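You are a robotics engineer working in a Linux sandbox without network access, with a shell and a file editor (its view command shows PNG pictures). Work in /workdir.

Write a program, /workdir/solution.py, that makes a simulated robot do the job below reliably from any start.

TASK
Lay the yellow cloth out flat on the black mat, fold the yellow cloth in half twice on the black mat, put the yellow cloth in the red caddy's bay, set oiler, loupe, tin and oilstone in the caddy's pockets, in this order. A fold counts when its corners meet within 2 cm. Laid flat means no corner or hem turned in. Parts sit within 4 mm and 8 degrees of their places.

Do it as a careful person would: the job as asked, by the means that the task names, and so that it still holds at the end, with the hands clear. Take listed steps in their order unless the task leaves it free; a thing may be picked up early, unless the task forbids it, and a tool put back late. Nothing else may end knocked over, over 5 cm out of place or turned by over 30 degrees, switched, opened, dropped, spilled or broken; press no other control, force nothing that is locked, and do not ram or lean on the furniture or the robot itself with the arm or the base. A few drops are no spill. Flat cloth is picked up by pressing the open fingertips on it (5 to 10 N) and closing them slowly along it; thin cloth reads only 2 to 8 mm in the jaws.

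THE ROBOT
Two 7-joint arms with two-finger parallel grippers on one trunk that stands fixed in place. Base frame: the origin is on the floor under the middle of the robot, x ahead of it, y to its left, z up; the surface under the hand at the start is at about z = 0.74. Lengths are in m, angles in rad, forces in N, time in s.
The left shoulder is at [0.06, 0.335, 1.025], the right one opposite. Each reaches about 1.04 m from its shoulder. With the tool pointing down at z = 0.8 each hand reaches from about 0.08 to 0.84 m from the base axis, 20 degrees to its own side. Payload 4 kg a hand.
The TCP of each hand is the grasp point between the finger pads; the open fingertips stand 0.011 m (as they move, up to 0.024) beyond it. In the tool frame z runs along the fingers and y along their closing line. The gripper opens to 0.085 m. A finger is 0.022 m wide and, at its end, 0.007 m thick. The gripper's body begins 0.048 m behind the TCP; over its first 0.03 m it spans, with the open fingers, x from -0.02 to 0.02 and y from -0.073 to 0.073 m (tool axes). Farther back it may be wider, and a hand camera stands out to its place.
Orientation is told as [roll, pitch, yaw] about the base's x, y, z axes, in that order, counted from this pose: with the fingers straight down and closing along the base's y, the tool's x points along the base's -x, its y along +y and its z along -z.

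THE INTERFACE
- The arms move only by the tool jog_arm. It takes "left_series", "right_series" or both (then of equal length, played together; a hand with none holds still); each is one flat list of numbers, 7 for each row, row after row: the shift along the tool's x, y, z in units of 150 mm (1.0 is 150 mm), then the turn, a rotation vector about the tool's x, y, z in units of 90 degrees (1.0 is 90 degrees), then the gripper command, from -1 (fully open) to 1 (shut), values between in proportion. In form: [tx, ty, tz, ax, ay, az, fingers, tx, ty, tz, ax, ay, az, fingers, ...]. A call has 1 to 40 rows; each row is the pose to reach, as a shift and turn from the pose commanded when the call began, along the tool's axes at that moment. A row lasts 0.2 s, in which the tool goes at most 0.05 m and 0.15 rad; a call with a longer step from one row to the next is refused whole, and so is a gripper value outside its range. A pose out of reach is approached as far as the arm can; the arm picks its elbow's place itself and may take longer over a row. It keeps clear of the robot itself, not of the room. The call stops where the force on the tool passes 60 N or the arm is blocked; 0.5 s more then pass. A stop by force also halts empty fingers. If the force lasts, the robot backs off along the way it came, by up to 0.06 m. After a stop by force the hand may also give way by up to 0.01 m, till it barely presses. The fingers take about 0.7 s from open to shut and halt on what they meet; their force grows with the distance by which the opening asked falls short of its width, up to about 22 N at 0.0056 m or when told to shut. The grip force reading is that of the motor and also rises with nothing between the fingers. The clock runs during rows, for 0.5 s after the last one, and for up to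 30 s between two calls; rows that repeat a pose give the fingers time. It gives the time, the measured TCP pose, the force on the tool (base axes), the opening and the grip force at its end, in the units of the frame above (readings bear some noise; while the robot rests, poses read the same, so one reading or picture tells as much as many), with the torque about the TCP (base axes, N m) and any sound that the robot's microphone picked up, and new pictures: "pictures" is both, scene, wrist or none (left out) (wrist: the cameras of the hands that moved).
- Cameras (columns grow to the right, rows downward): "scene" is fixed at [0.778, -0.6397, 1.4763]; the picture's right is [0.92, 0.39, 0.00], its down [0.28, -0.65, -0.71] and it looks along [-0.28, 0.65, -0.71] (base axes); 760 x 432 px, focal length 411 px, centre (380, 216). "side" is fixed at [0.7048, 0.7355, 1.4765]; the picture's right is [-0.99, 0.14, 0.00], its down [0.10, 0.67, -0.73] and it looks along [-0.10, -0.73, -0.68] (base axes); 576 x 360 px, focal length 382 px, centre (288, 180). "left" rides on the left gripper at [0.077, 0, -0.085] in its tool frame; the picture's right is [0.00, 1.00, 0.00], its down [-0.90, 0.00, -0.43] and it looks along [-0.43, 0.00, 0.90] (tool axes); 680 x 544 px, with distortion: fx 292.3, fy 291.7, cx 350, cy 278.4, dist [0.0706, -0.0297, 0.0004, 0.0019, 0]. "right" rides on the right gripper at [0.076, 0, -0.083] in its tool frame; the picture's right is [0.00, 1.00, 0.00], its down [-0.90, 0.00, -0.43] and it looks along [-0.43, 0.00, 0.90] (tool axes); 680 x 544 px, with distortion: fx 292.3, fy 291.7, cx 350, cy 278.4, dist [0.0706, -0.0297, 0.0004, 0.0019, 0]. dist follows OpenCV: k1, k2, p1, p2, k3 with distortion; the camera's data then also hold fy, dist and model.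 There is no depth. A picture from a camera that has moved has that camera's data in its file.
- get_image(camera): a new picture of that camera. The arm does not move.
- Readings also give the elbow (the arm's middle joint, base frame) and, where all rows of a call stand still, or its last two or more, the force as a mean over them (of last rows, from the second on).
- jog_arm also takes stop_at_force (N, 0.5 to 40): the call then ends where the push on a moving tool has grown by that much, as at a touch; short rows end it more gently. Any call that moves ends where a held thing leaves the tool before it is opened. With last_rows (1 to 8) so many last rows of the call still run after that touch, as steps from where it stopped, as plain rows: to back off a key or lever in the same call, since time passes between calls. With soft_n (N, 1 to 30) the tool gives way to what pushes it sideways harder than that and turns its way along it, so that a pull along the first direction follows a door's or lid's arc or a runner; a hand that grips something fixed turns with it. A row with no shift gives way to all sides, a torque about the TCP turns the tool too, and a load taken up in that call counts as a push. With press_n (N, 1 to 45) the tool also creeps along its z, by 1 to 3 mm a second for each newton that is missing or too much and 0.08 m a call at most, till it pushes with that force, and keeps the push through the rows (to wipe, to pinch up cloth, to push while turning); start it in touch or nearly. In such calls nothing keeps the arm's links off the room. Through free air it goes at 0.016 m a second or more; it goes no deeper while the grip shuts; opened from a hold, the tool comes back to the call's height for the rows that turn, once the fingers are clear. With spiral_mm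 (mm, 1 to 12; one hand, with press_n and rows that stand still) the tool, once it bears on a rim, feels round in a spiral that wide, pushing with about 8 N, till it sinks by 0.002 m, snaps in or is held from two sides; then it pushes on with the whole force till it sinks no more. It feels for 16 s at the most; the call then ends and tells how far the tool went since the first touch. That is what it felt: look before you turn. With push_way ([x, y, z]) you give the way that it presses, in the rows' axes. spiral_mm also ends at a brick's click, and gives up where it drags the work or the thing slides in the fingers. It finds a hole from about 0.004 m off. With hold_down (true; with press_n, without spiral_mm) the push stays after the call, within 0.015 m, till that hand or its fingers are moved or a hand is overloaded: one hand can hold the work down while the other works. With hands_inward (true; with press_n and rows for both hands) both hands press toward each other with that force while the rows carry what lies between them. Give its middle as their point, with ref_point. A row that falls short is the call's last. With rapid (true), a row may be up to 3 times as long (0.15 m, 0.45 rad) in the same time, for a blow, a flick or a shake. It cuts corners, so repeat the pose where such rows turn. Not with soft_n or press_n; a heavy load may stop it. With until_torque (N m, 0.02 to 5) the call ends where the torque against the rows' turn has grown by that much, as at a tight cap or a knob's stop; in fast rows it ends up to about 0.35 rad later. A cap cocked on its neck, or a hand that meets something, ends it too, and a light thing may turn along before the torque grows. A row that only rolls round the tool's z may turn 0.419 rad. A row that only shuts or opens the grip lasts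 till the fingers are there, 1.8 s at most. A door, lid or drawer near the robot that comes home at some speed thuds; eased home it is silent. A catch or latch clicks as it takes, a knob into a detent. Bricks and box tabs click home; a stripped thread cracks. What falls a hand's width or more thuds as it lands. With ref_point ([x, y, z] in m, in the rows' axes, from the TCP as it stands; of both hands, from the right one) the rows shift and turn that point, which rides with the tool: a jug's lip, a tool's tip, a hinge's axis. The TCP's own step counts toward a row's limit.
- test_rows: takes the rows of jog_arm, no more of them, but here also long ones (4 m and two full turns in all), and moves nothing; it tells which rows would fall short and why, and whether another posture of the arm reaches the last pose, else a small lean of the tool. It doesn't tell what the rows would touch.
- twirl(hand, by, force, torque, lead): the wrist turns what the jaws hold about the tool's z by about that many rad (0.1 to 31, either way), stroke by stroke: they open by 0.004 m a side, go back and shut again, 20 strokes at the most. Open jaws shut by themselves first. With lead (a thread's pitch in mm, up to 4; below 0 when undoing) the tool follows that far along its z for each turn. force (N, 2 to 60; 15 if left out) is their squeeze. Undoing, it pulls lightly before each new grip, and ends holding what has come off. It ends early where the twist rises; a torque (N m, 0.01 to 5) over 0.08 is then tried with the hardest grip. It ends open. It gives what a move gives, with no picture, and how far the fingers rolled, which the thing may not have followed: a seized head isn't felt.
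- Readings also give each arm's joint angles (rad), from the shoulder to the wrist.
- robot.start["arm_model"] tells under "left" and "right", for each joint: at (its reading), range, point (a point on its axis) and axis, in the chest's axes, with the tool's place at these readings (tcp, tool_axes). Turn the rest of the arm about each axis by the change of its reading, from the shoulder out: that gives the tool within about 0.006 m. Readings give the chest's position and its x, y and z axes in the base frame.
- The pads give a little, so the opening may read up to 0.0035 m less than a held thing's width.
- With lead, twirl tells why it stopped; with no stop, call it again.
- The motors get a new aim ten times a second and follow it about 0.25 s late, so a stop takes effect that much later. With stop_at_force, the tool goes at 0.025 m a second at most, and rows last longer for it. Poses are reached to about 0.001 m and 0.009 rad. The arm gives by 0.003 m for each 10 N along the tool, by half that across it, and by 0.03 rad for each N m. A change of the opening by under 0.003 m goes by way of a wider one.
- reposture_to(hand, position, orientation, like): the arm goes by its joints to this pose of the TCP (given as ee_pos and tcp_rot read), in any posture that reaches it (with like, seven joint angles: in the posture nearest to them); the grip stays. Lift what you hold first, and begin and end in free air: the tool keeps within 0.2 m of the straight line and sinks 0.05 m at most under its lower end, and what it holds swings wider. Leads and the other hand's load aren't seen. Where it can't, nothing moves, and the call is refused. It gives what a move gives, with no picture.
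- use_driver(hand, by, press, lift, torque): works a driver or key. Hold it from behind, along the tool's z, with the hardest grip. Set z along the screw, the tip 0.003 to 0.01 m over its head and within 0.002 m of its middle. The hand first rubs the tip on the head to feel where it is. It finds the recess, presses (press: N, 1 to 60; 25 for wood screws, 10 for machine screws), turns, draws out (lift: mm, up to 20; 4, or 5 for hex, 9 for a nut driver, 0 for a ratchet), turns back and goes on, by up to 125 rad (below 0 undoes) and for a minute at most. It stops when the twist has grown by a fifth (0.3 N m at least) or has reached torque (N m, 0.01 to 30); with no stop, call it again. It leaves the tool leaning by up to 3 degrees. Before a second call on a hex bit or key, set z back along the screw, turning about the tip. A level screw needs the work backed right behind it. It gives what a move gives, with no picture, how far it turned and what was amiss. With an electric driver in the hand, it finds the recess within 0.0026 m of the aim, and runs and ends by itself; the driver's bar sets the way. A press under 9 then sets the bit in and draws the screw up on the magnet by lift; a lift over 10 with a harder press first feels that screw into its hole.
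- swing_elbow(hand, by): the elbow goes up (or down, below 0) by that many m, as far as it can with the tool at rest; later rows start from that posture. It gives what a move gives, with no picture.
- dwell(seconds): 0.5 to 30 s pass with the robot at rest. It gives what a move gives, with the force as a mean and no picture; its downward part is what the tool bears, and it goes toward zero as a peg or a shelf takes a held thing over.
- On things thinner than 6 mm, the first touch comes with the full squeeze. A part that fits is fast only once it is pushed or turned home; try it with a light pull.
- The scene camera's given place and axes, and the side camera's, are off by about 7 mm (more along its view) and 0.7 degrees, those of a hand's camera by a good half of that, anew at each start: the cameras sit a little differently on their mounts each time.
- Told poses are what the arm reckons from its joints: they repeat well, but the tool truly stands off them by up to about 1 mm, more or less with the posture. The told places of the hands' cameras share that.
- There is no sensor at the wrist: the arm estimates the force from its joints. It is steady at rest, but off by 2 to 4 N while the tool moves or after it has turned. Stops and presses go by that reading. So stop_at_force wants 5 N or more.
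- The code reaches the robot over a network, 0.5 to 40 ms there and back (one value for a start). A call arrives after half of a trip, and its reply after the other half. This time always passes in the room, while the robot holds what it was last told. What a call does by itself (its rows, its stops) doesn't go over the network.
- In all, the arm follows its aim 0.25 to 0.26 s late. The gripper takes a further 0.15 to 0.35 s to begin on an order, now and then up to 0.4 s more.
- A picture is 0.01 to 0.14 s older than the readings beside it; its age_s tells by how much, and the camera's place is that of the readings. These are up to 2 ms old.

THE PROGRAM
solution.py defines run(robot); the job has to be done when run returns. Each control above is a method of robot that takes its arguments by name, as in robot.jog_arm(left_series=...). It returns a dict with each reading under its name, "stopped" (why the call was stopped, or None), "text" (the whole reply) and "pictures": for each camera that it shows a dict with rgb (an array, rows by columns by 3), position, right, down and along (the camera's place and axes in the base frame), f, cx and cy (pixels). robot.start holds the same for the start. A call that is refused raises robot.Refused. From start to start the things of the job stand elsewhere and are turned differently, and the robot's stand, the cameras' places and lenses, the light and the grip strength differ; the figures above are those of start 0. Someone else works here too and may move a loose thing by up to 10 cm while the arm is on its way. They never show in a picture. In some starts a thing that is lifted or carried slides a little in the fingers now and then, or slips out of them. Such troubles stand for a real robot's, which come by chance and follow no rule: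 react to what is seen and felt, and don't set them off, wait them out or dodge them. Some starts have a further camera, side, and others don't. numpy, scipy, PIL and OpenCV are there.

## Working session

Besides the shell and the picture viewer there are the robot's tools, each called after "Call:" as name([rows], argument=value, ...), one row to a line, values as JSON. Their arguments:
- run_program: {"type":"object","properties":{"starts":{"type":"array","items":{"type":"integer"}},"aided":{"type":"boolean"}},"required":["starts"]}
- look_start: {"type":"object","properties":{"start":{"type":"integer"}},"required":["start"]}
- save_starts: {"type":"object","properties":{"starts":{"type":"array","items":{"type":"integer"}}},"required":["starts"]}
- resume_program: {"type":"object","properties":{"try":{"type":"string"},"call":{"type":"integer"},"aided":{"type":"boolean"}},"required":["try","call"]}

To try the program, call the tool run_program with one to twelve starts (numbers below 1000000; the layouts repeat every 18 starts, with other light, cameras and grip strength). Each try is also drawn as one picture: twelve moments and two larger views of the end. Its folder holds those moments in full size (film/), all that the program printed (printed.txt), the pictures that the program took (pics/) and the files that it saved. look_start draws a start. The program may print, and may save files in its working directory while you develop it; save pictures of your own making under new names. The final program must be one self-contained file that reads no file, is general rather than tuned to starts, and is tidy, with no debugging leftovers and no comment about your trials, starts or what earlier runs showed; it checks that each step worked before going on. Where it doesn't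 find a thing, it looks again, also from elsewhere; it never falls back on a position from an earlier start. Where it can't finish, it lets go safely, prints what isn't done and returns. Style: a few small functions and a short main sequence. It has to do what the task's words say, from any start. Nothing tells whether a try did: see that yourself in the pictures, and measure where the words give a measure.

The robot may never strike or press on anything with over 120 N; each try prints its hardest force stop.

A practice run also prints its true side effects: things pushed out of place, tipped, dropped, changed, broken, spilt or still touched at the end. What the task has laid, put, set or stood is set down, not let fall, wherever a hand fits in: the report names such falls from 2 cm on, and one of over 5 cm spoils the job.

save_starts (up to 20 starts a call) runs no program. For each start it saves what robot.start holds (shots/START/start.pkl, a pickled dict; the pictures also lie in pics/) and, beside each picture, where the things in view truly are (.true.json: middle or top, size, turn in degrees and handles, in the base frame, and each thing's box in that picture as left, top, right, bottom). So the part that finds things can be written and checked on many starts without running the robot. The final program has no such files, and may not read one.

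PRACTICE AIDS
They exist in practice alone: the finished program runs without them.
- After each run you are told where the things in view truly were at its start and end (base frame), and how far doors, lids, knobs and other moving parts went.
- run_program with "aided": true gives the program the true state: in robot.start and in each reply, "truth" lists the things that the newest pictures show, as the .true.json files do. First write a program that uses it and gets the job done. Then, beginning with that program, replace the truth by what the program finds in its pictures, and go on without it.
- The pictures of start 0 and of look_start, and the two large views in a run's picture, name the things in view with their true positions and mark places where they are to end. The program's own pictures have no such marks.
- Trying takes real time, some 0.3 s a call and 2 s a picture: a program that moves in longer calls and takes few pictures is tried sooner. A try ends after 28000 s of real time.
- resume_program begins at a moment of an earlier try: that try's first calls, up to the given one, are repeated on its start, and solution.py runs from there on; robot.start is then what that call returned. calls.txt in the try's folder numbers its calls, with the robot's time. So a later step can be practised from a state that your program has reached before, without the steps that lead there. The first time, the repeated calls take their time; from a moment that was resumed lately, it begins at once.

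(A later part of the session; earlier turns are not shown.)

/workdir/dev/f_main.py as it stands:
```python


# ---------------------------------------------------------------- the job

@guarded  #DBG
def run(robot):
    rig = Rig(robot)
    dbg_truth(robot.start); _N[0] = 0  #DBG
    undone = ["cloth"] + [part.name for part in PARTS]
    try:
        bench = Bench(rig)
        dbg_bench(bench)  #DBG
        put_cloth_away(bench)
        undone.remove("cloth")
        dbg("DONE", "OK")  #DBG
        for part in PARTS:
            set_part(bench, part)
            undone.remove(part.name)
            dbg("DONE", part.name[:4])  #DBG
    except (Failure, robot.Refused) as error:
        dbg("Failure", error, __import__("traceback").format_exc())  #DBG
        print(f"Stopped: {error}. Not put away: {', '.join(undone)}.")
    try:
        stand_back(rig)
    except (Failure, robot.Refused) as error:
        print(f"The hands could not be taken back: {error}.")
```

Call:
run_program(starts=[90,93,95,97,98,99,101,102,104,105,106,107], aided=true)

```text
start 90: the program ran to its end; ended at 953 s after 377 calls; force stops 0; side effects: wiper is still touched; picture: runs/121_start90/film.png
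truly, at the start (base frame, m): yellow cloth middle [0.372, -0.053, 0.759], its own corners [[0.306, -0.125, 0.741], [0.327, -0.022, 0.741], [0.391, 0.085, 0.741], [0.299, -0.117, 0.743]], 28% lying open; black mat top [0.72, 0.195, 0.743], turned -90.0 degrees; red caddy's bay top [0.782, -0.16, 0.744], turned -90.0 degrees; black loupe middle [0.501, -0.154, 0.76], turned -86.0 degrees; small oiler middle [0.541, -0.287, 0.799], turned -167.0 degrees; marking blue tin middle [0.41, -0.278, 0.756], turned -1.0 degrees; orange oilstone middle [0.432, -0.073, 0.752], turned -144.0 degrees; red caddy middle [0.75, -0.16, 0.755], turned -90.0 degrees; blue lead middle [0.612, -0.425, 0.746]; blue plug middle [0.732, -0.383, 0.751], turned -90.0 degrees
truly, at the end (base frame, m): yellow cloth middle [0.671, 0.156, 0.75], its own corners [[0.54, 0.285, 0.758], [0.548, 0.064, 0.769], [0.752, 0.017, 0.746], [0.795, 0.281, 0.744]], 74% lying open; black mat top [0.72, 0.195, 0.743], turned -90.0 degrees; red caddy's bay top [0.782, -0.16, 0.744], turned -90.0 degrees; black loupe middle [0.501, -0.154, 0.76], turned -86.0 degrees; small oiler middle [0.541, -0.287, 0.799], turned -167.0 degrees; marking blue tin middle [0.41, -0.278, 0.756], turned -1.0 degrees; orange oilstone middle [0.432, -0.073, 0.752], turned -144.0 degrees; red caddy middle [0.75, -0.16, 0.755], turned -90.0 degrees
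truly, parts that move: door lever turns from 0 (shut) to 40 (open) degrees: -0 at the start, -0 to -0 on the way, -0 at the end

start 93: the program ran to its end; ended at 952 s after 368 calls; force stops 0; side effects: wiper is still touched; picture: runs/121_start93/film.png
truly, at the start (base frame, m): yellow cloth middle [0.337, -0.179, 0.756], its own corners [[0.263, -0.23, 0.741], [0.301, -0.14, 0.741], [0.37, -0.068, 0.761], [0.303, -0.265, 0.741]], 25% lying open; black mat top [0.72, 0.095, 0.743], turned -90.0 degrees; red caddy's bay top [0.782, -0.26, 0.744], turned -90.0 degrees; black loupe middle [0.528, -0.195, 0.76], turned -29.0 degrees; small oiler middle [0.474, -0.399, 0.799], turned 82.0 degrees; marking blue tin middle [0.449, -0.262, 0.756], turned -29.0 degrees; orange oilstone middle [0.459, -0.115, 0.752], turned -27.0 degrees; blue lead middle [0.612, -0.525, 0.746]; red caddy middle [0.75, -0.26, 0.755], turned -90.0 degrees
truly, at the end (base frame, m): yellow cloth middle [0.559, 0.261, 0.966], its own corners [[0.45, 0.2, 1.064], [0.614, 0.332, 1.064], [0.628, 0.365, 0.826], [0.484, 0.203, 0.861]], 16% lying open; black mat top [0.72, 0.095, 0.743], turned -90.0 degrees; red caddy's bay top [0.782, -0.26, 0.744], turned -90.0 degrees; black loupe middle [0.528, -0.195, 0.76], turned -29.0 degrees; small oiler middle [0.474, -0.399, 0.799], turned 82.0 degrees; marking blue tin middle [0.449, -0.262, 0.756], turned -29.0 degrees; orange oilstone middle [0.459, -0.115, 0.752], turned -27.0 degrees
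truly, parts that move: door lever turns from 0 (shut) to 40 (open) degrees: -0 at the start, -0 to -0 on the way, -0 at the end

start 95: the program ran to its end; ended at 910 s after 348 calls; force stops 0; side effects: none; picture: runs/121_start95/film.png
truly, at the start (base frame, m): yellow cloth middle [0.45, -0.132, 0.758], its own corners [[0.361, -0.167, 0.741], [0.409, -0.091, 0.741], [0.519, -0.039, 0.743], [0.396, -0.17, 0.742]], 24% lying open; black mat top [0.72, 0.195, 0.743], turned -90.0 degrees; red caddy's bay top [0.782, -0.16, 0.744], turned -90.0 degrees; black loupe middle [0.476, -0.024, 0.76], turned 109.0 degrees; small oiler middle [0.556, -0.087, 0.799], turned 7.0 degrees; marking blue tin middle [0.432, -0.285, 0.756], turned 38.0 degrees; orange oilstone middle [0.699, -0.329, 0.752], turned -23.0 degrees; blue lead middle [0.612, -0.425, 0.746]; red caddy middle [0.75, -0.16, 0.755], turned -90.0 degrees; blue plug middle [0.732, -0.383, 0.751], turned -90.0 degrees; blue plug middle [0.732, -0.467, 0.751], turned -90.0 degrees
truly, at the end (base frame, m): yellow cloth middle [0.779, -0.153, 0.749], its own corners [[0.707, -0.082, 0.751], [0.728, -0.082, 0.753], [0.714, -0.088, 0.755], [0.71, -0.08, 0.751]], 26% lying open; black mat top [0.72, 0.195, 0.743], turned -90.0 degrees; red caddy's bay top [0.782, -0.16, 0.744], turned -90.0 degrees; black loupe middle [0.476, -0.024, 0.76], turned 109.0 degrees; small oiler middle [0.556, -0.087, 0.799], turned 7.0 degrees; marking blue tin middle [0.448, -0.342, 0.756], turned 35.0 degrees; orange oilstone middle [0.699, -0.329, 0.752], turned -23.0 degrees; red caddy middle [0.75, -0.16, 0.755], turned -90.0 degrees; blue plug middle [0.732, -0.383, 0.751], turned -90.0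 degrees; blue lead middle [0.612, -0.425, 0.746]; blue plug middle [0.732, -0.467, 0.751], turned -90.0 degrees
truly, parts that move: door lever turns from 0 (shut) to 40 (open) degrees: -0 at the start, -0 to -0 on the way, -0 at the end

start 97: the program ran to its end; ended at 953 s after 376 calls; force stops 0; side effects: none; picture: runs/121_start97/film.png
truly, at the start (base frame, m): yellow cloth middle [0.344, -0.173, 0.757], its own corners [[0.271, -0.233, 0.741], [0.3, -0.135, 0.741], [0.358, -0.042, 0.741], [0.314, -0.217, 0.742]], 26% lying open; black mat top [0.67, 0.145, 0.743], turned -90.0 degrees; red caddy's bay top [0.732, -0.21, 0.744], turned -90.0 degrees; black loupe middle [0.477, -0.125, 0.76], turned -107.0 degrees; small oiler middle [0.412, -0.244, 0.799], turned 134.0 degrees; marking blue tin middle [0.389, 0.031, 0.756], turned 131.0 degrees; orange oilstone middle [0.525, -0.311, 0.752], turned 108.0 degrees; red caddy middle [0.7, -0.21, 0.755], turned -90.0 degrees; blue lead middle [0.562, -0.475, 0.746]; blue plug middle [0.682, -0.433, 0.751], turned -90.0 degrees
truly, at the end (base frame, m): yellow cloth middle [0.627, 0.118, 0.745], its own corners [[0.489, -0.026, 0.744], [0.745, -0.028, 0.759], [0.766, 0.264, 0.746], [0.491, 0.266, 0.744]], 98% lying open; black mat top [0.67, 0.145, 0.743], turned -90.0 degrees; red caddy's bay top [0.732, -0.21, 0.744], turned -90.0 degrees; black loupe middle [0.477, -0.125, 0.76], turned -107.0 degrees; small oiler middle [0.412, -0.244, 0.799], turned 134.0 degrees; marking blue tin middle [0.389, 0.031, 0.756], turned 131.0 degrees; orange oilstone middle [0.525, -0.311, 0.752], turned 108.0 degrees; red caddy middle [0.7, -0.21, 0.755], turned -90.0 degrees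; blue lead middle [0.562, -0.475, 0.746]; blue plug middle [0.682, -0.433, 0.751], turned -90.0 degrees; blue plug middle [0.682, -0.517, 0.751], turned -90.0 degrees
truly, parts that move: door lever turns from 0 (shut) to 40 (open) degrees: -0 at the start, -0 to -0 on the way, -0 at the end

start 98: the program ran to its end; ended at 953 s after 365 calls; force stops 0; side effects: none; picture: runs/121_start98/film.png
truly, at the start (base frame, m): yellow cloth middle [0.43, -0.202, 0.757], its own corners [[0.357, -0.255, 0.74], [0.36, -0.185, 0.741], [0.487, -0.177, 0.741], [0.448, -0.279, 0.756]], 28% lying open; black mat top [0.67, 0.045, 0.743], turned -90.0 degrees; red caddy's bay top [0.732, -0.31, 0.744], turned -90.0 degrees; black loupe middle [0.504, -0.301, 0.76], turned -127.0 degrees; small oiler middle [0.506, -0.379, 0.799], turned 106.0 degrees; marking blue tin middle [0.339, -0.17, 0.757], turned -19.0 degrees; orange oilstone middle [0.347, -0.284, 0.753], turned 60.0 degrees; blue lead middle [0.562, -0.575, 0.746]; red caddy middle [0.7, -0.31, 0.755], turned -90.0 degrees; blue plug middle [0.682, -0.533, 0.751], turned -90.0 degrees; blue plug middle [0.682, -0.617, 0.751], turned -90.0 degrees; yellow plug middle [0.682, -0.683, 0.751], turned -90.0 degrees; yellow lead middle [0.562, -0.725, 0.746]
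truly, at the end (base frame, m): yellow cloth middle [0.637, 0.055, 0.752], its own corners [[0.808, 0.155, 0.754], [0.576, 0.031, 0.752], [0.565, -0.109, 0.744], [0.541, 0.112, 0.744]], 43% lying open; black mat top [0.67, 0.045, 0.743], turned -90.0 degrees; red caddy's bay top [0.732, -0.31, 0.744], turned -90.0 degrees; black loupe middle [0.504, -0.301, 0.76], turned -127.0 degrees; small oiler middle [0.506, -0.379, 0.799], turned 106.0 degrees; marking blue tin middle [0.342, -0.167, 0.756], turned -9.0 degrees; orange oilstone middle [0.347, -0.284, 0.752], turned 60.0 degrees; red caddy middle [0.7, -0.31, 0.755], turned -90.0 degrees; door lever middle [1.022, 0.462, 1.021], turned to -0.0 degrees (shut 0.0, open 40.0)
truly, parts that move: door lever turns from 0 (shut) to 40 (open) degrees: -0 at the start, -0 to -0 on the way, -0 at the end

start 99: the program ran to its end; ended at 954 s after 367 calls; force stops 0; side effects: none; picture: runs/121_start99/film.png
truly, at the start (base frame, m): yellow cloth middle [0.379, -0.13, 0.755], its own corners [[0.304, -0.185, 0.741], [0.339, -0.092, 0.741], [0.421, -0.088, 0.771], [0.358, -0.227, 0.743]], 24% lying open; black mat top [0.72, 0.095, 0.743], turned -90.0 degrees; red caddy's bay top [0.782, -0.26, 0.744], turned -90.0 degrees; black loupe middle [0.479, 0.055, 0.76], turned -4.0 degrees; small oiler middle [0.398, -0.283, 0.799], turned 116.0 degrees; marking blue tin middle [0.54, -0.157, 0.756], turned 31.0 degrees; orange oilstone middle [0.525, -0.259, 0.752], turned 44.0 degrees; red caddy middle [0.75, -0.26, 0.755], turned -90.0 degrees; blue lead middle [0.612, -0.525, 0.746]
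truly, at the end (base frame, m): yellow cloth middle [0.776, -0.26, 0.749], its own corners [[0.709, -0.201, 0.753], [0.715, -0.193, 0.754], [0.705, -0.192, 0.748], [0.704, -0.193, 0.747]], 26% lying open; black mat top [0.72, 0.095, 0.743], turned -90.0 degrees; red caddy's bay top [0.782, -0.26, 0.744], turned -90.0 degrees; black loupe middle [0.479, 0.055, 0.76], turned -4.0 degrees; small oiler middle [0.398, -0.283, 0.799], turned 116.0 degrees; marking blue tin middle [0.54, -0.157, 0.756], turned 31.0 degrees; orange oilstone middle [0.525, -0.259, 0.752], turned 44.0 degrees; red caddy middle [0.75, -0.26, 0.755], turned -90.0 degrees; blue plug middle [0.732, -0.483, 0.751], turned -90.0 degrees; blue lead middle [0.612, -0.525, 0.746]; blue plug middle [0.732, -0.567, 0.751], turned -90.0 degrees; yellow plug middle [0.732, -0.633, 0.751], turned -90.0 degrees
truly, parts that move: door lever turns from 0 (shut) to 40 (open) degrees: -0 at the start, -0 to -0 on the way, -0 at the end

start 101: the program ran to its end; ended at 952 s after 353 calls; force stops 0; side effects: none; picture: runs/121_start101/film.png
truly, at the start (base frame, m): yellow cloth middle [0.393, -0.125, 0.758], its own corners [[0.315, -0.175, 0.741], [0.37, -0.07, 0.741], [0.437, -0.071, 0.75], [0.369, -0.164, 0.742]], 23% lying open; black mat top [0.72, 0.195, 0.743], turned -90.0 degrees; red caddy's bay top [0.782, -0.16, 0.744], turned -90.0 degrees; black loupe middle [0.536, -0.071, 0.76], turned -142.0 degrees; small oiler middle [0.52, -0.268, 0.799], turned 79.0 degrees; marking blue tin middle [0.63, -0.327, 0.756], turned -1.0 degrees; orange oilstone middle [0.556, -0.188, 0.752], turned 179.0 degrees; blue lead middle [0.612, -0.425, 0.746]; red caddy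 middle [0.75, -0.16, 0.755], turned -90.0 degrees; blue plug middle [0.732, -0.383, 0.751], turned -90.0 degrees; blue plug middle [0.732, -0.467, 0.751], turned -90.0 degrees; yellow lead middle [0.612, -0.575, 0.746]
truly, at the end (base frame, m): yellow cloth middle [0.68, 0.175, 0.745], its own corners [[0.529, 0.303, 0.748], [0.539, 0.041, 0.76], [0.828, 0.047, 0.744], [0.82, 0.312, 0.745]], 98% lying open; black mat top [0.72, 0.195, 0.743], turned -90.0 degrees; red caddy's bay top [0.782, -0.16, 0.744], turned -90.0 degrees; black loupe middle [0.536, -0.071, 0.76], turned -142.0 degrees; small oiler middle [0.52, -0.268, 0.799], turned 79.0 degrees; marking blue tin middle [0.63, -0.327, 0.756], turned -1.0 degrees; orange oilstone middle [0.556, -0.188, 0.752], turned 179.0 degrees; red caddy middle [0.75, -0.16, 0.755], turned -90.0 degrees
truly, parts that move: door lever turns from 0 (shut) to 40 (open) degrees: -0 at the start, -0 to -0 on the way, -0 at the end

start 102: the program ran to its end; ended at 951 s after 368 calls; force stops 0; side effects: wiper is still touched; picture: runs/121_start102/film.png
truly, at the start (base frame, m): yellow cloth middle [0.379, -0.676, 0.765], its own corners [[0.319, -0.703, 0.741], [0.355, -0.625, 0.741], [0.404, -0.618, 0.784], [0.318, -0.728, 0.743]], 22% lying open; black mat top [0.67, -0.355, 0.743], turned -90.0 degrees; red caddy's bay top [0.732, -0.71, 0.744], turned -90.0 degrees; black loupe middle [0.391, -0.594, 0.76], turned -40.0 degrees; small oiler middle [0.386, -0.829, 0.799], turned 84.0 degrees; marking blue tin middle [0.505, -0.611, 0.756], turned 117.0 degrees; orange oilstone middle [0.421, -0.702, 0.752], turned -179.0 degrees
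truly, at the end (base frame, m): yellow cloth middle [0.601, -0.325, 0.746], its own corners [[0.739, -0.472, 0.744], [0.507, -0.472, 0.751], [0.506, -0.192, 0.756], [0.702, -0.181, 0.745]], 86% lying open; black mat top [0.67, -0.355, 0.743], turned -90.0 degrees; red caddy's bay top [0.732, -0.71, 0.744], turned -90.0 degrees; black loupe middle [0.39, -0.594, 0.76], turned -40.0 degrees; small oiler middle [0.386, -0.829, 0.799], turned 84.0 degrees; marking blue tin middle [0.505, -0.611, 0.756], turned 117.0 degrees; orange oilstone middle [0.421, -0.702, 0.752], turned -179.0 degrees; red caddy middle [0.7, -0.71, 0.755], turned -90.0 degrees
truly, parts that move: door lever turns from 0 (shut) to 40 (open) degrees: -0 at the start, -0 to -0 on the way, -0 at the end

start 104: the program ran to its end; ended at 951 s after 377 calls; force stops 0; side effects: wiper is still touched; picture: runs/121_start104/film.png
truly, at the start (base frame, m): yellow cloth middle [0.397, -0.173, 0.759], its own corners [[0.308, -0.206, 0.741], [0.352, -0.119, 0.744], [0.445, -0.121, 0.744], [0.361, -0.208, 0.742]], 23% lying open; black mat top [0.72, 0.095, 0.743], turned -90.0 degrees; red caddy's bay top [0.782, -0.26, 0.744], turned -90.0 degrees; black loupe middle [0.442, -0.276, 0.76], turned 171.0 degrees; small oiler middle [0.568, -0.306, 0.799], turned 81.0 degrees; marking blue tin middle [0.44, -0.363, 0.756], turned -64.0 degrees; orange oilstone middle [0.524, -0.23, 0.752], turned -129.0 degrees; blue lead middle [0.612, -0.525, 0.746]; red caddy middle [0.75, -0.26, 0.755], turned -90.0 degrees; blue plug middle [0.732, -0.483, 0.751], turned -90.0 degrees; blue plug middle [0.732, -0.567, 0.751], turned -90.0 degrees
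truly, at the end (base frame, m): yellow cloth middle [0.779, 0.07, 0.746], its own corners [[0.872, -0.077, 0.747], [0.651, -0.073, 0.757], [0.647, 0.216, 0.744], [0.867, 0.212, 0.748]], 88% lying open; black mat top [0.72, 0.095, 0.743], turned -90.0 degrees; red caddy's bay top [0.782, -0.26, 0.744], turned -90.0 degrees; black loupe middle [0.442, -0.276, 0.76], turned 171.0 degrees; small oiler middle [0.568, -0.306, 0.799], turned 81.0 degrees; marking blue tin middle [0.44, -0.363, 0.756], turned -64.0 degrees; orange oilstone middle [0.524, -0.23, 0.752], turned -129.0 degrees; red caddy middle [0.75, -0.26, 0.755], turned -90.0 degrees; blue plug middle [0.732, -0.483, 0.751], turned -90.0 degrees
truly, parts that move: door lever turns from 0 (shut) to 40 (open) degrees: -0 at the start, -0 to -0 on the way, -0 at the end

start 105: the program ran to its end; ended at 955 s after 385 calls; force stops 0; side effects: wiper is still touched; picture: runs/121_start105/film.png
truly, at the start (base frame, m): yellow cloth middle [0.35, -0.057, 0.756], its own corners [[0.268, -0.088, 0.741], [0.335, -0.007, 0.741], [0.388, -0.027, 0.777], [0.31, -0.157, 0.742]], 25% lying open; black mat top [0.67, 0.195, 0.743], turned -90.0 degrees; red caddy's bay top [0.732, -0.16, 0.744], turned -90.0 degrees; black loupe middle [0.272, -0.116, 0.76], turned 148.0 degrees; small oiler middle [0.511, -0.274, 0.799], turned -48.0 degrees; marking blue tin middle [0.49, -0.125, 0.756], turned -164.0 degrees; orange oilstone middle [0.419, -0.019, 0.752], turned -60.0 degrees; blue lead middle [0.562, -0.425, 0.746]; red caddy middle [0.7, -0.16, 0.755], turned -90.0 degrees; blue plug middle [0.682, -0.383, 0.751], turned -90.0 degrees; blue plug middle [0.682, -0.467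, 0.751], turned -90.0 degrees; yellow lead middle [0.562, -0.575, 0.746]; yellow plug middle [0.682, -0.533, 0.751], turned -90.0 degrees
truly, at the end (base frame, m): yellow cloth middle [0.649, 0.209, 0.753], its own corners [[0.708, 0.35, 0.751], [0.571, 0.154, 0.744], [0.539, 0.141, 0.743], [0.685, 0.339, 0.757]], 38% lying open; black mat top [0.67, 0.195, 0.743], turned -90.0 degrees; red caddy's bay top [0.732, -0.16, 0.744], turned -90.0 degrees; black loupe middle [0.271, -0.116, 0.76], turned 148.0 degrees; small oiler middle [0.511, -0.274, 0.799], turned -48.0 degrees; marking blue tin middle [0.49, -0.125, 0.756], turned -164.0 degrees; orange oilstone middle [0.419, -0.019, 0.752], turned -60.0 degrees; red caddy middle [0.7, -0.16, 0.755], turned -90.0 degrees
truly, parts that move: door lever turns from 0 (shut) to 40 (open) degrees: -0 at the start, -0 to -0 on the way, -0 at the end

start 106: the program ran to its end; ended at 950 s after 382 calls; force stops 0; side effects: none; picture: runs/121_start106/film.png
truly, at the start (base frame, m): yellow cloth middle [0.395, -0.125, 0.76], its own corners [[0.307, -0.175, 0.741], [0.362, -0.078, 0.741], [0.443, -0.043, 0.792], [0.338, -0.154, 0.742]], 24% lying open; black mat top [0.72, 0.195, 0.743], turned -90.0 degrees; red caddy's bay top [0.782, -0.16, 0.744], turned -90.0 degrees; black loupe middle [0.515, -0.321, 0.76], turned -103.0 degrees; small oiler middle [0.483, -0.163, 0.799], turned -166.0 degrees; marking blue tin middle [0.451, -0.048, 0.756], turned 23.0 degrees; orange oilstone middle [0.55, -0.078, 0.752], turned -78.0 degrees; red caddy middle [0.75, -0.16, 0.755], turned -90.0 degrees; blue lead middle [0.612, -0.425, 0.746]; blue plug middle [0.732, -0.383, 0.751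], turned -90.0 degrees; blue plug middle [0.732, -0.467, 0.751], turned -90.0 degrees
truly, at the end (base frame, m): yellow cloth middle [0.721, 0.142, 0.749], its own corners [[0.629, 0.003, 0.746], [0.797, 0.105, 0.745], [0.862, 0.275, 0.754], [0.618, 0.251, 0.747]], 77% lying open; black mat top [0.72, 0.195, 0.743], turned -90.0 degrees; red caddy's bay top [0.782, -0.16, 0.744], turned -90.0 degrees; black loupe middle [0.515, -0.321, 0.76], turned -103.0 degrees; small oiler middle [0.483, -0.163, 0.799], turned -166.0 degrees; marking blue tin middle [0.451, -0.048, 0.756], turned 23.0 degrees; orange oilstone middle [0.55, -0.078, 0.752], turned -78.0 degrees; red caddy middle [0.75, -0.16, 0.755], turned -90.0 degrees; blue plug middle [0.732, -0.383, 0.751], turned -90.0 degrees
truly, parts that move: door lever turns from 0 (shut) to 40 (open) degrees: -0 at the start, -0 to -0 on the way, -0 at the end

start 107: the program ran to its end; ended at 953 s after 361 calls; force stops 0; side effects: none; picture: runs/121_start107/film.png
truly, at the start (base frame, m): yellow cloth middle [0.42, -0.213, 0.761], its own corners [[0.353, -0.276, 0.741], [0.368, -0.197, 0.741], [0.455, -0.15, 0.767], [0.416, -0.289, 0.787]], 22% lying open; black mat top [0.72, 0.145, 0.743], turned -90.0 degrees; red caddy's bay top [0.782, -0.21, 0.744], turned -90.0 degrees; black loupe middle [0.324, -0.191, 0.76], turned 128.0 degrees; small oiler middle [0.445, -0.358, 0.799], turned 45.0 degrees; marking blue tin middle [0.524, -0.263, 0.756], turned 178.0 degrees; orange oilstone middle [0.484, -0.149, 0.752], turned 42.0 degrees; blue lead middle [0.612, -0.475, 0.746]; red caddy middle [0.75, -0.21, 0.755], turned -90.0 degrees; blue plug middle [0.732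, -0.433, 0.751], turned -90.0 degrees; blue plug middle [0.732, -0.517, 0.751], turned -90.0 degrees
truly, at the end (base frame, m): yellow cloth middle [0.791, 0.091, 0.747], its own corners [[0.846, 0.016, 0.744], [0.866, 0.232, 0.747], [0.633, 0.206, 0.751], [0.675, -0.061, 0.751]], 82% lying open; black mat top [0.72, 0.145, 0.743], turned -90.0 degrees; red caddy's bay top [0.782, -0.21, 0.744], turned -90.0 degrees; black loupe middle [0.324, -0.191, 0.76], turned 128.0 degrees; small oiler middle [0.445, -0.358, 0.799], turned 45.0 degrees; marking blue tin middle [0.524, -0.263, 0.756], turned 178.0 degrees; orange oilstone middle [0.484, -0.149, 0.752], turned 42.0 degrees; red caddy middle [0.75, -0.21, 0.755], turned -90.0 degrees; blue lead middle [0.612, -0.475, 0.746]; blue plug middle [0.732, -0.433, 0.751], turned -90.0 degrees
truly, parts that move: door lever turns from 0 (shut) to 40 (open) degrees: -0 at the start, -0 to -0 on the way, -0 at the end
```

```bash
cd /workdir; python3 dev/sum.py 121; python3 dev/lay3.py 121
```

```text
start90 o28 f33 h46 f44 h49 h71 d78 d84 i97 w96 d97 i99 w99 d97 i100 h99 d83 d87 w88 h86 d75 d76 h77 ~ X o75 f33 f43 f36 X f37 f52 h35 d73 w86 i96 h72 X h71 TimeoutError: cap @953
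start93 o25 f40 h43 d78 d98 fold1100@188 strip<9> c<19/20> c<15/17> stow26 c<12/13> OK o26 f28 f39 f45 h43 h69 d75 d80 i95 w97 d94 i95 w98 d96 i97 h98 ~ X h94 d80 d82 w88 h88 d80 d79 o81 f39 f43 TimeoutError: cap @952
start95 o24 h37 f31 f26 o33 f48 h48 miss#101 d78 d88 i98 w98 d98 fold198@358 strip<16> c<17/17> c<18/18> f26 X o26 o25 f31 h47 h57 d71 d78 d79 h79 d80 d98 fold1100@795 strip<12> c<21/21> stow26 c<21/21> c<21/21> OK @910
start97 o26 f44 f45 X f46 o38 f38 h45 ~ X h46 h48 d76 d97 fold197@364 strip<8> UNWIND c<18/20> c<16/17> stow27 c<13/14> OK o25 miss#209 o18 h32 f30 h38 X h38 f41 o36 f50 h42 h72 h63 d73 d94 i98 TimeoutError: cap @952
start98 o28 f43 f48 h49 d76 d95 fold199@227 strip<7> GIVEUP o18 f32 X f33 f26 X o26 f38 h43 w85 d96 i98 w98 w97 i98 fold198@621 strip<11> UNWIND c<21/21> c<18/19> c<19/19> c<18/19> o27 o23 o23 o32 f32 f38 h43 TimeoutError: cap @952
start99 o24 f38 f41 h52 h57 h71 d78 w95 i97 w99 d97 i98 h98 d85 d87 w98 fold199@452 strip<4> c<17/17> c<13/15> c<11/15> c<10/16> stow27 c<14/16> OK o26 o22 h43 h68 d72 w89 d96 fold197@816 miss#324 strip<10> UNWIND c<19/20> c<13/13> c<8/11> stow26 TimeoutError: cap @954
start101 o23 f35 ~ SLIP f48 h47 d77 d88 fold199@219 miss#98 strip<11> UNWIND c<21/21> c<22/22> c<28/28> f26 h28 f36 f47 f41 f41 X o41 f40 f45 h28 h46 X SLIP o43 h42 h63 d75 d84 h87 d87 d97 fold198@939 TimeoutError: cap @951
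start102 o22 X o22 o18 h35 h50 h67 miss#93 d78 d91 fold199@290 miss#120 strip<27> c<200/200> c<199/199> c<199/199> c<198/198> f28 f19 miss#181 f17 o18 f37 miss#218 f34 h48 miss#240 h63 h66 h64 h67 h69 d72 d83 d91 d93 i96 d95 d97 i97 h97 TimeoutError: cap @950
start104 o23 f37 f34 h44 h53 h67 d78 d97 fold199@272 strip<9> UNWIND c<22/23> c<25/26> c<26/26> c<27/27> f26 miss#164 h30 f36 h45 d73 d82 d89 w91 d87 h91 d81 d82 w94 d91 h95 d79 w95 w95 i95 w95 w92 i95 h95 d86 d87 TimeoutError: cap @950
start105 o25 f39 h56 d77 w92 h91 d82 d99 i99 fold199@266 strip<11> UNWIND c<17/18> o26 o22 o22 f43 h55 d82 d96 i97 w98 d98 i99 h98 d88 d91 w99 i98 fold198@735 X SLIP d91 d95 fold198@809 strip<13> GIVEUP o22 f28 h39 TimeoutError: cap @954
start106 o24 o32 f47 h50 X f50 h60 h62 miss#107 h67 miss#118 h64 h66 d72 d87 h88 X h87 d74 d83 h84 X miss#204 SLIP o80 h38 d78 d98 d99 fold198@646 strip<14> UNWIND c<25/25> c<24/24> c<25/26> c<27/27> f26 f28 h48 h60 h60 h60 d77 TimeoutError: cap @950
start107 o22 f44 h40 d75 d97 fold1100@187 strip<7> UNWIND c<12/15> stow27 c<9/11> OK o26 miss#129 h35 d94 d99 fold199@433 strip<3> UNWIND c<19/20> c<17/18> stow26 c<18/19> c<18/18> c<21/22> c<15/16> OK o26 o25 f40 miss#268 h41 X h40 X o41 o25 f38 X f38 h47 d73 TimeoutError: cap @952

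93#80 L273 n -2,-1 f -3,8 ~1/4 G29
   over -10,16 5,9 -2,9 <19/20> | c -10,16 5,9 -2,9 <19/20>~18 | c -6,14 5,9 -1,8 <15/17>~14 | g -5,10 5,7 -2,7 <11/14>
   BAY  -8,3 4,0 0,1 <12/13>~4
95#146 L276 n -5,-1 f -16,4 ~8/4 G28
   over -17,5 2,-4 -16,4 <21/23> | c -8,3 6,-5 -8,4 <17/17>~19 | c -5,1 7,-7 -7,4 <18/18>~19
95#304 L274 n 0,-1 f 1,12 ~5/2 G32
   over -16,13 1,1 -1,9 <21/21> | c -16,13 1,1 -1,9 <21/21>~11 | g -11,5 2,-3 -1,10 <15/15>
   BAY  -15,-10 -2,-18 -2,3 <21/21>~19
   BAY  -8,-4 -2,-18 -2,3 <21/21>~5
97#153 L294 n -4,-1 f -6,6 ~4/3 G27
   over -16,16 -7,8 -5,6 <23/26> | c -12,14 -1,8 -5,5 <18/20>~16 | c -10,13 -1,9 -5,6 <16/17>~12 | g -10,10 -1,6 -5,4 <14/15>
   BAY  -12,3 0,-1 -4,1 <13/14>~4
98#91 L296 n 7,-2 f 3,-6 ~11/7
98#239 L271 n 11,-3 f 2,6 ~1/3 G29
   over -19,14 -9,7 2,5 <24/24> | c -14,15 -8,8 2,6 <21/21>~21 | c -12,14 -9,8 1,5 <18/19>~17 | c -11,15 -8,9 2,5 <19/19>~19 | c -10,15 -7,9 2,5 <18/19>~19
99#181 L261 n 2,3 f -3,1 ~1/2 G27
   over -15,8 4,-3 -1,2 <22/25> | c -7,10 7,0 -1,2 <17/17>~22 | c -4,6 8,0 -2,3 <13/15>~17 | c -2,4 8,0 -1,2 <11/15>~14 | c -1,4 9,1 -1,3 <10/16>~15 | g -3,2 10,-1 -2,2 <13/15>
   BAY  -6,-3 8,-6 -2,-2 <14/16>~4
99#319 L285 n 2,-1 f 1,10 ~7/5 G31
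   over -16,10 0,1 1,7 <19/20> | c -16,10 0,1 1,7 <19/20>~13 | c -6,10 2,0 1,7 <13/13>~13 | c -4,5 2,0 1,8 <8/11>~6 | g -4,1 2,-5 1,5 <10/12>
101#93 L296 n -3,-5 f -11,2 ~4/5 G25
   over -7,3 9,-6 -9,2 <20/24> | c -2,6 10,-6 -9,2 <21/21>~20 | c 0,-1 12,-8 -8,2 <22/22>~18 | c 3,-7 15,-14 -8,2 <28/28>~32
101#350 L290
102#115 L261 n -20,-18 f -20,5 ~4/5 R.0 R16 G16
   over -158,-112 14,-11 -20,6 <199/199> | c -158,-112 15,-12 -20,6 <200/200>~21 | c -158,-112 14,-11 -20,6 <199/199>~22 | c -158,-112 12,-9 -23,7 <199/199>~17 | c -158,-112 10,-7 -25,8 <198/198>~15
104#114 L271 n -5,-5 f -9,3 ~5/4 G29
   over -4,7 10,-8 -8,4 <22/23> | c -4,7 10,-8 -8,4 <22/23>~24 | c 0,4 12,-12 -8,3 <25/26>~23 | c 0,4 13,-13 -7,3 <26/26>~25 | c 0,4 12,-14 -8,4 <27/27>~23
105#115 L278 n -2,3 f -11,-1 ~7/8 G27
   over -12,9 0,1 -5,5 <15/18> | c -11,11 4,2 -3,6 <17/18>~20
105#298 L262
105#333 L265 n -6,0 f -12,5 ~11/7
106#265 L282 n -5,-4 f -13,-6 ~5/5 G28
   over 0,0 14,-11 -10,-6 <25/25> | c 0,0 14,-11 -10,-6 <25/25>~23 | c 4,-4 15,-12 -7,-2 <24/24>~15 | c 5,-6 15,-13 -8,-2 <25/26>~16 | c 5,-6 15,-14 -9,-2 <27/27>~23
107#79 L275 n 0,-1 f -2,7 ~3/2 G28
   over -5,11 8,6 -1,7 <14/18> | c 5,11 9,7 -1,7 <12/15>~9 | g 4,6 9,4 -1,5 <10/12>
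   BAY  0,-2 7,-3 -1,0 <9/11>~8
107#165 L294 n 2,0 f 1,3 ~3/4 G28
   over 9,-2 12,-3 1,5 <14/17> | c 15,-6 15,-4 0,5 <19/20>~23 | c 14,-1 16,-4 1,5 <17/18>~8 | g 15,-5 17,-7 1,4 <19/19>
   BAY  9,-11 13,-13 -1,-1 <18/19>~20
   BAY  0,-7 12,-12 -1,0 <18/18>~20
   BAY  6,-14 14,-16 0,-2 <21/22>~24
   BAY  -4,-7 9,-12 -1,-1 <15/16>~16
```

```bash
cd /workdir; ls; ls dev | head -100; wc -l dev/a_head.py dev/b_motion.py dev/c_vision.py dev/d_cloth.py dev/e_parts.py dev/f_main.py dev/dbg.py; cat dev/mk.sh; cat /tmp/p.py
```

```text
__pycache__
dev
dev_bak1
dev_bak10
dev_bak2
dev_bak3
dev_bak4
dev_bak5
dev_bak6
dev_bak7
dev_bak8
dev_bak9
pics
runs
shots
solution.py
start0
summ.py
a_head.py
b_motion.py
c_vision.py
cz.py
d_cloth.py
dbg.py
dry.py
dry2.py
dry3.py
e1.py
e10.py
e11.py
e12.py
e13.py
e14.py
e15.py
e16.py
e17.py
e18.py
e19.py
e2.py
e20.py
e21.py
e22.py
e23.py
e24.py
e25.py
e26.py
e27.py
e28.py
e29.py
e3.py
e30.py
e31.py
e32.py
e33.py
e34.py
e35.py
e36.py
e37.py
e4.py
e40.py
e41.py
e42.py
e43.py
e44.py
e45.py
e5.py
e6.py
e7.py
e8.py
e9.py
e_parts.py
ed.py
ev.py
f1.py
f_main.py
fake.py
feat.py
feat2.py
fk.py
flatf.py
flip.py
folds.py
hems.py
last.sh
lay.py
lay2.py
lay3.py
lib0.py
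lint.py
mk.sh
mont.py
movedp.py
nips.py
off.py
old_d_cloth.py
packe.py
packf.py
packs.py
packv.py
pin.py
pin2.py
pin3.py
res.py
seq.py
show.sh
shown.sh
ss.py
stripf.py
sum.py
t34.sh
t35.sh
t36.sh
t37.sh
t_mat.py
tagv.py
trace.py
x2.sh
x_common.py
   99 dev/a_head.py
  210 dev/b_motion.py
  196 dev/c_vision.py
  758 dev/d_cloth.py
  301 dev/e_parts.py
   26 dev/f_main.py
   71 dev/dbg.py
 1661 total
#!/bin/bash
# mk.sh main.py : debug build
cd /workdir; cat dev/a_head.py dev/b_motion.py dev/c_vision.py dev/d_cloth.py $(ls dev/e_parts.py 2>/dev/null) dev/dbg.py "$@" > solution.py; python3 dev/lint.py solution.py; date
def sub(f,a,b):
    f='/workdir/dev/'+f; s=open(f).read(); assert s.count(a)==1,(f,a,s.count(a)); open(f,'w').write(s.replace(a,b))

import re
def fn(s,name):
    return re.search(r'^def %s\(.*?(?=^def |^# ---|^class |\Z)'%name,s,re.S|re.M)[0]
def put(name,text,F='d_cloth.py'):
    F='/workdir/dev/'+F; s=open(F).read(); open(F,'w').write(s.replace(fn(s,name),text.lstrip('\n')+('\n\n' if text else '')))
```

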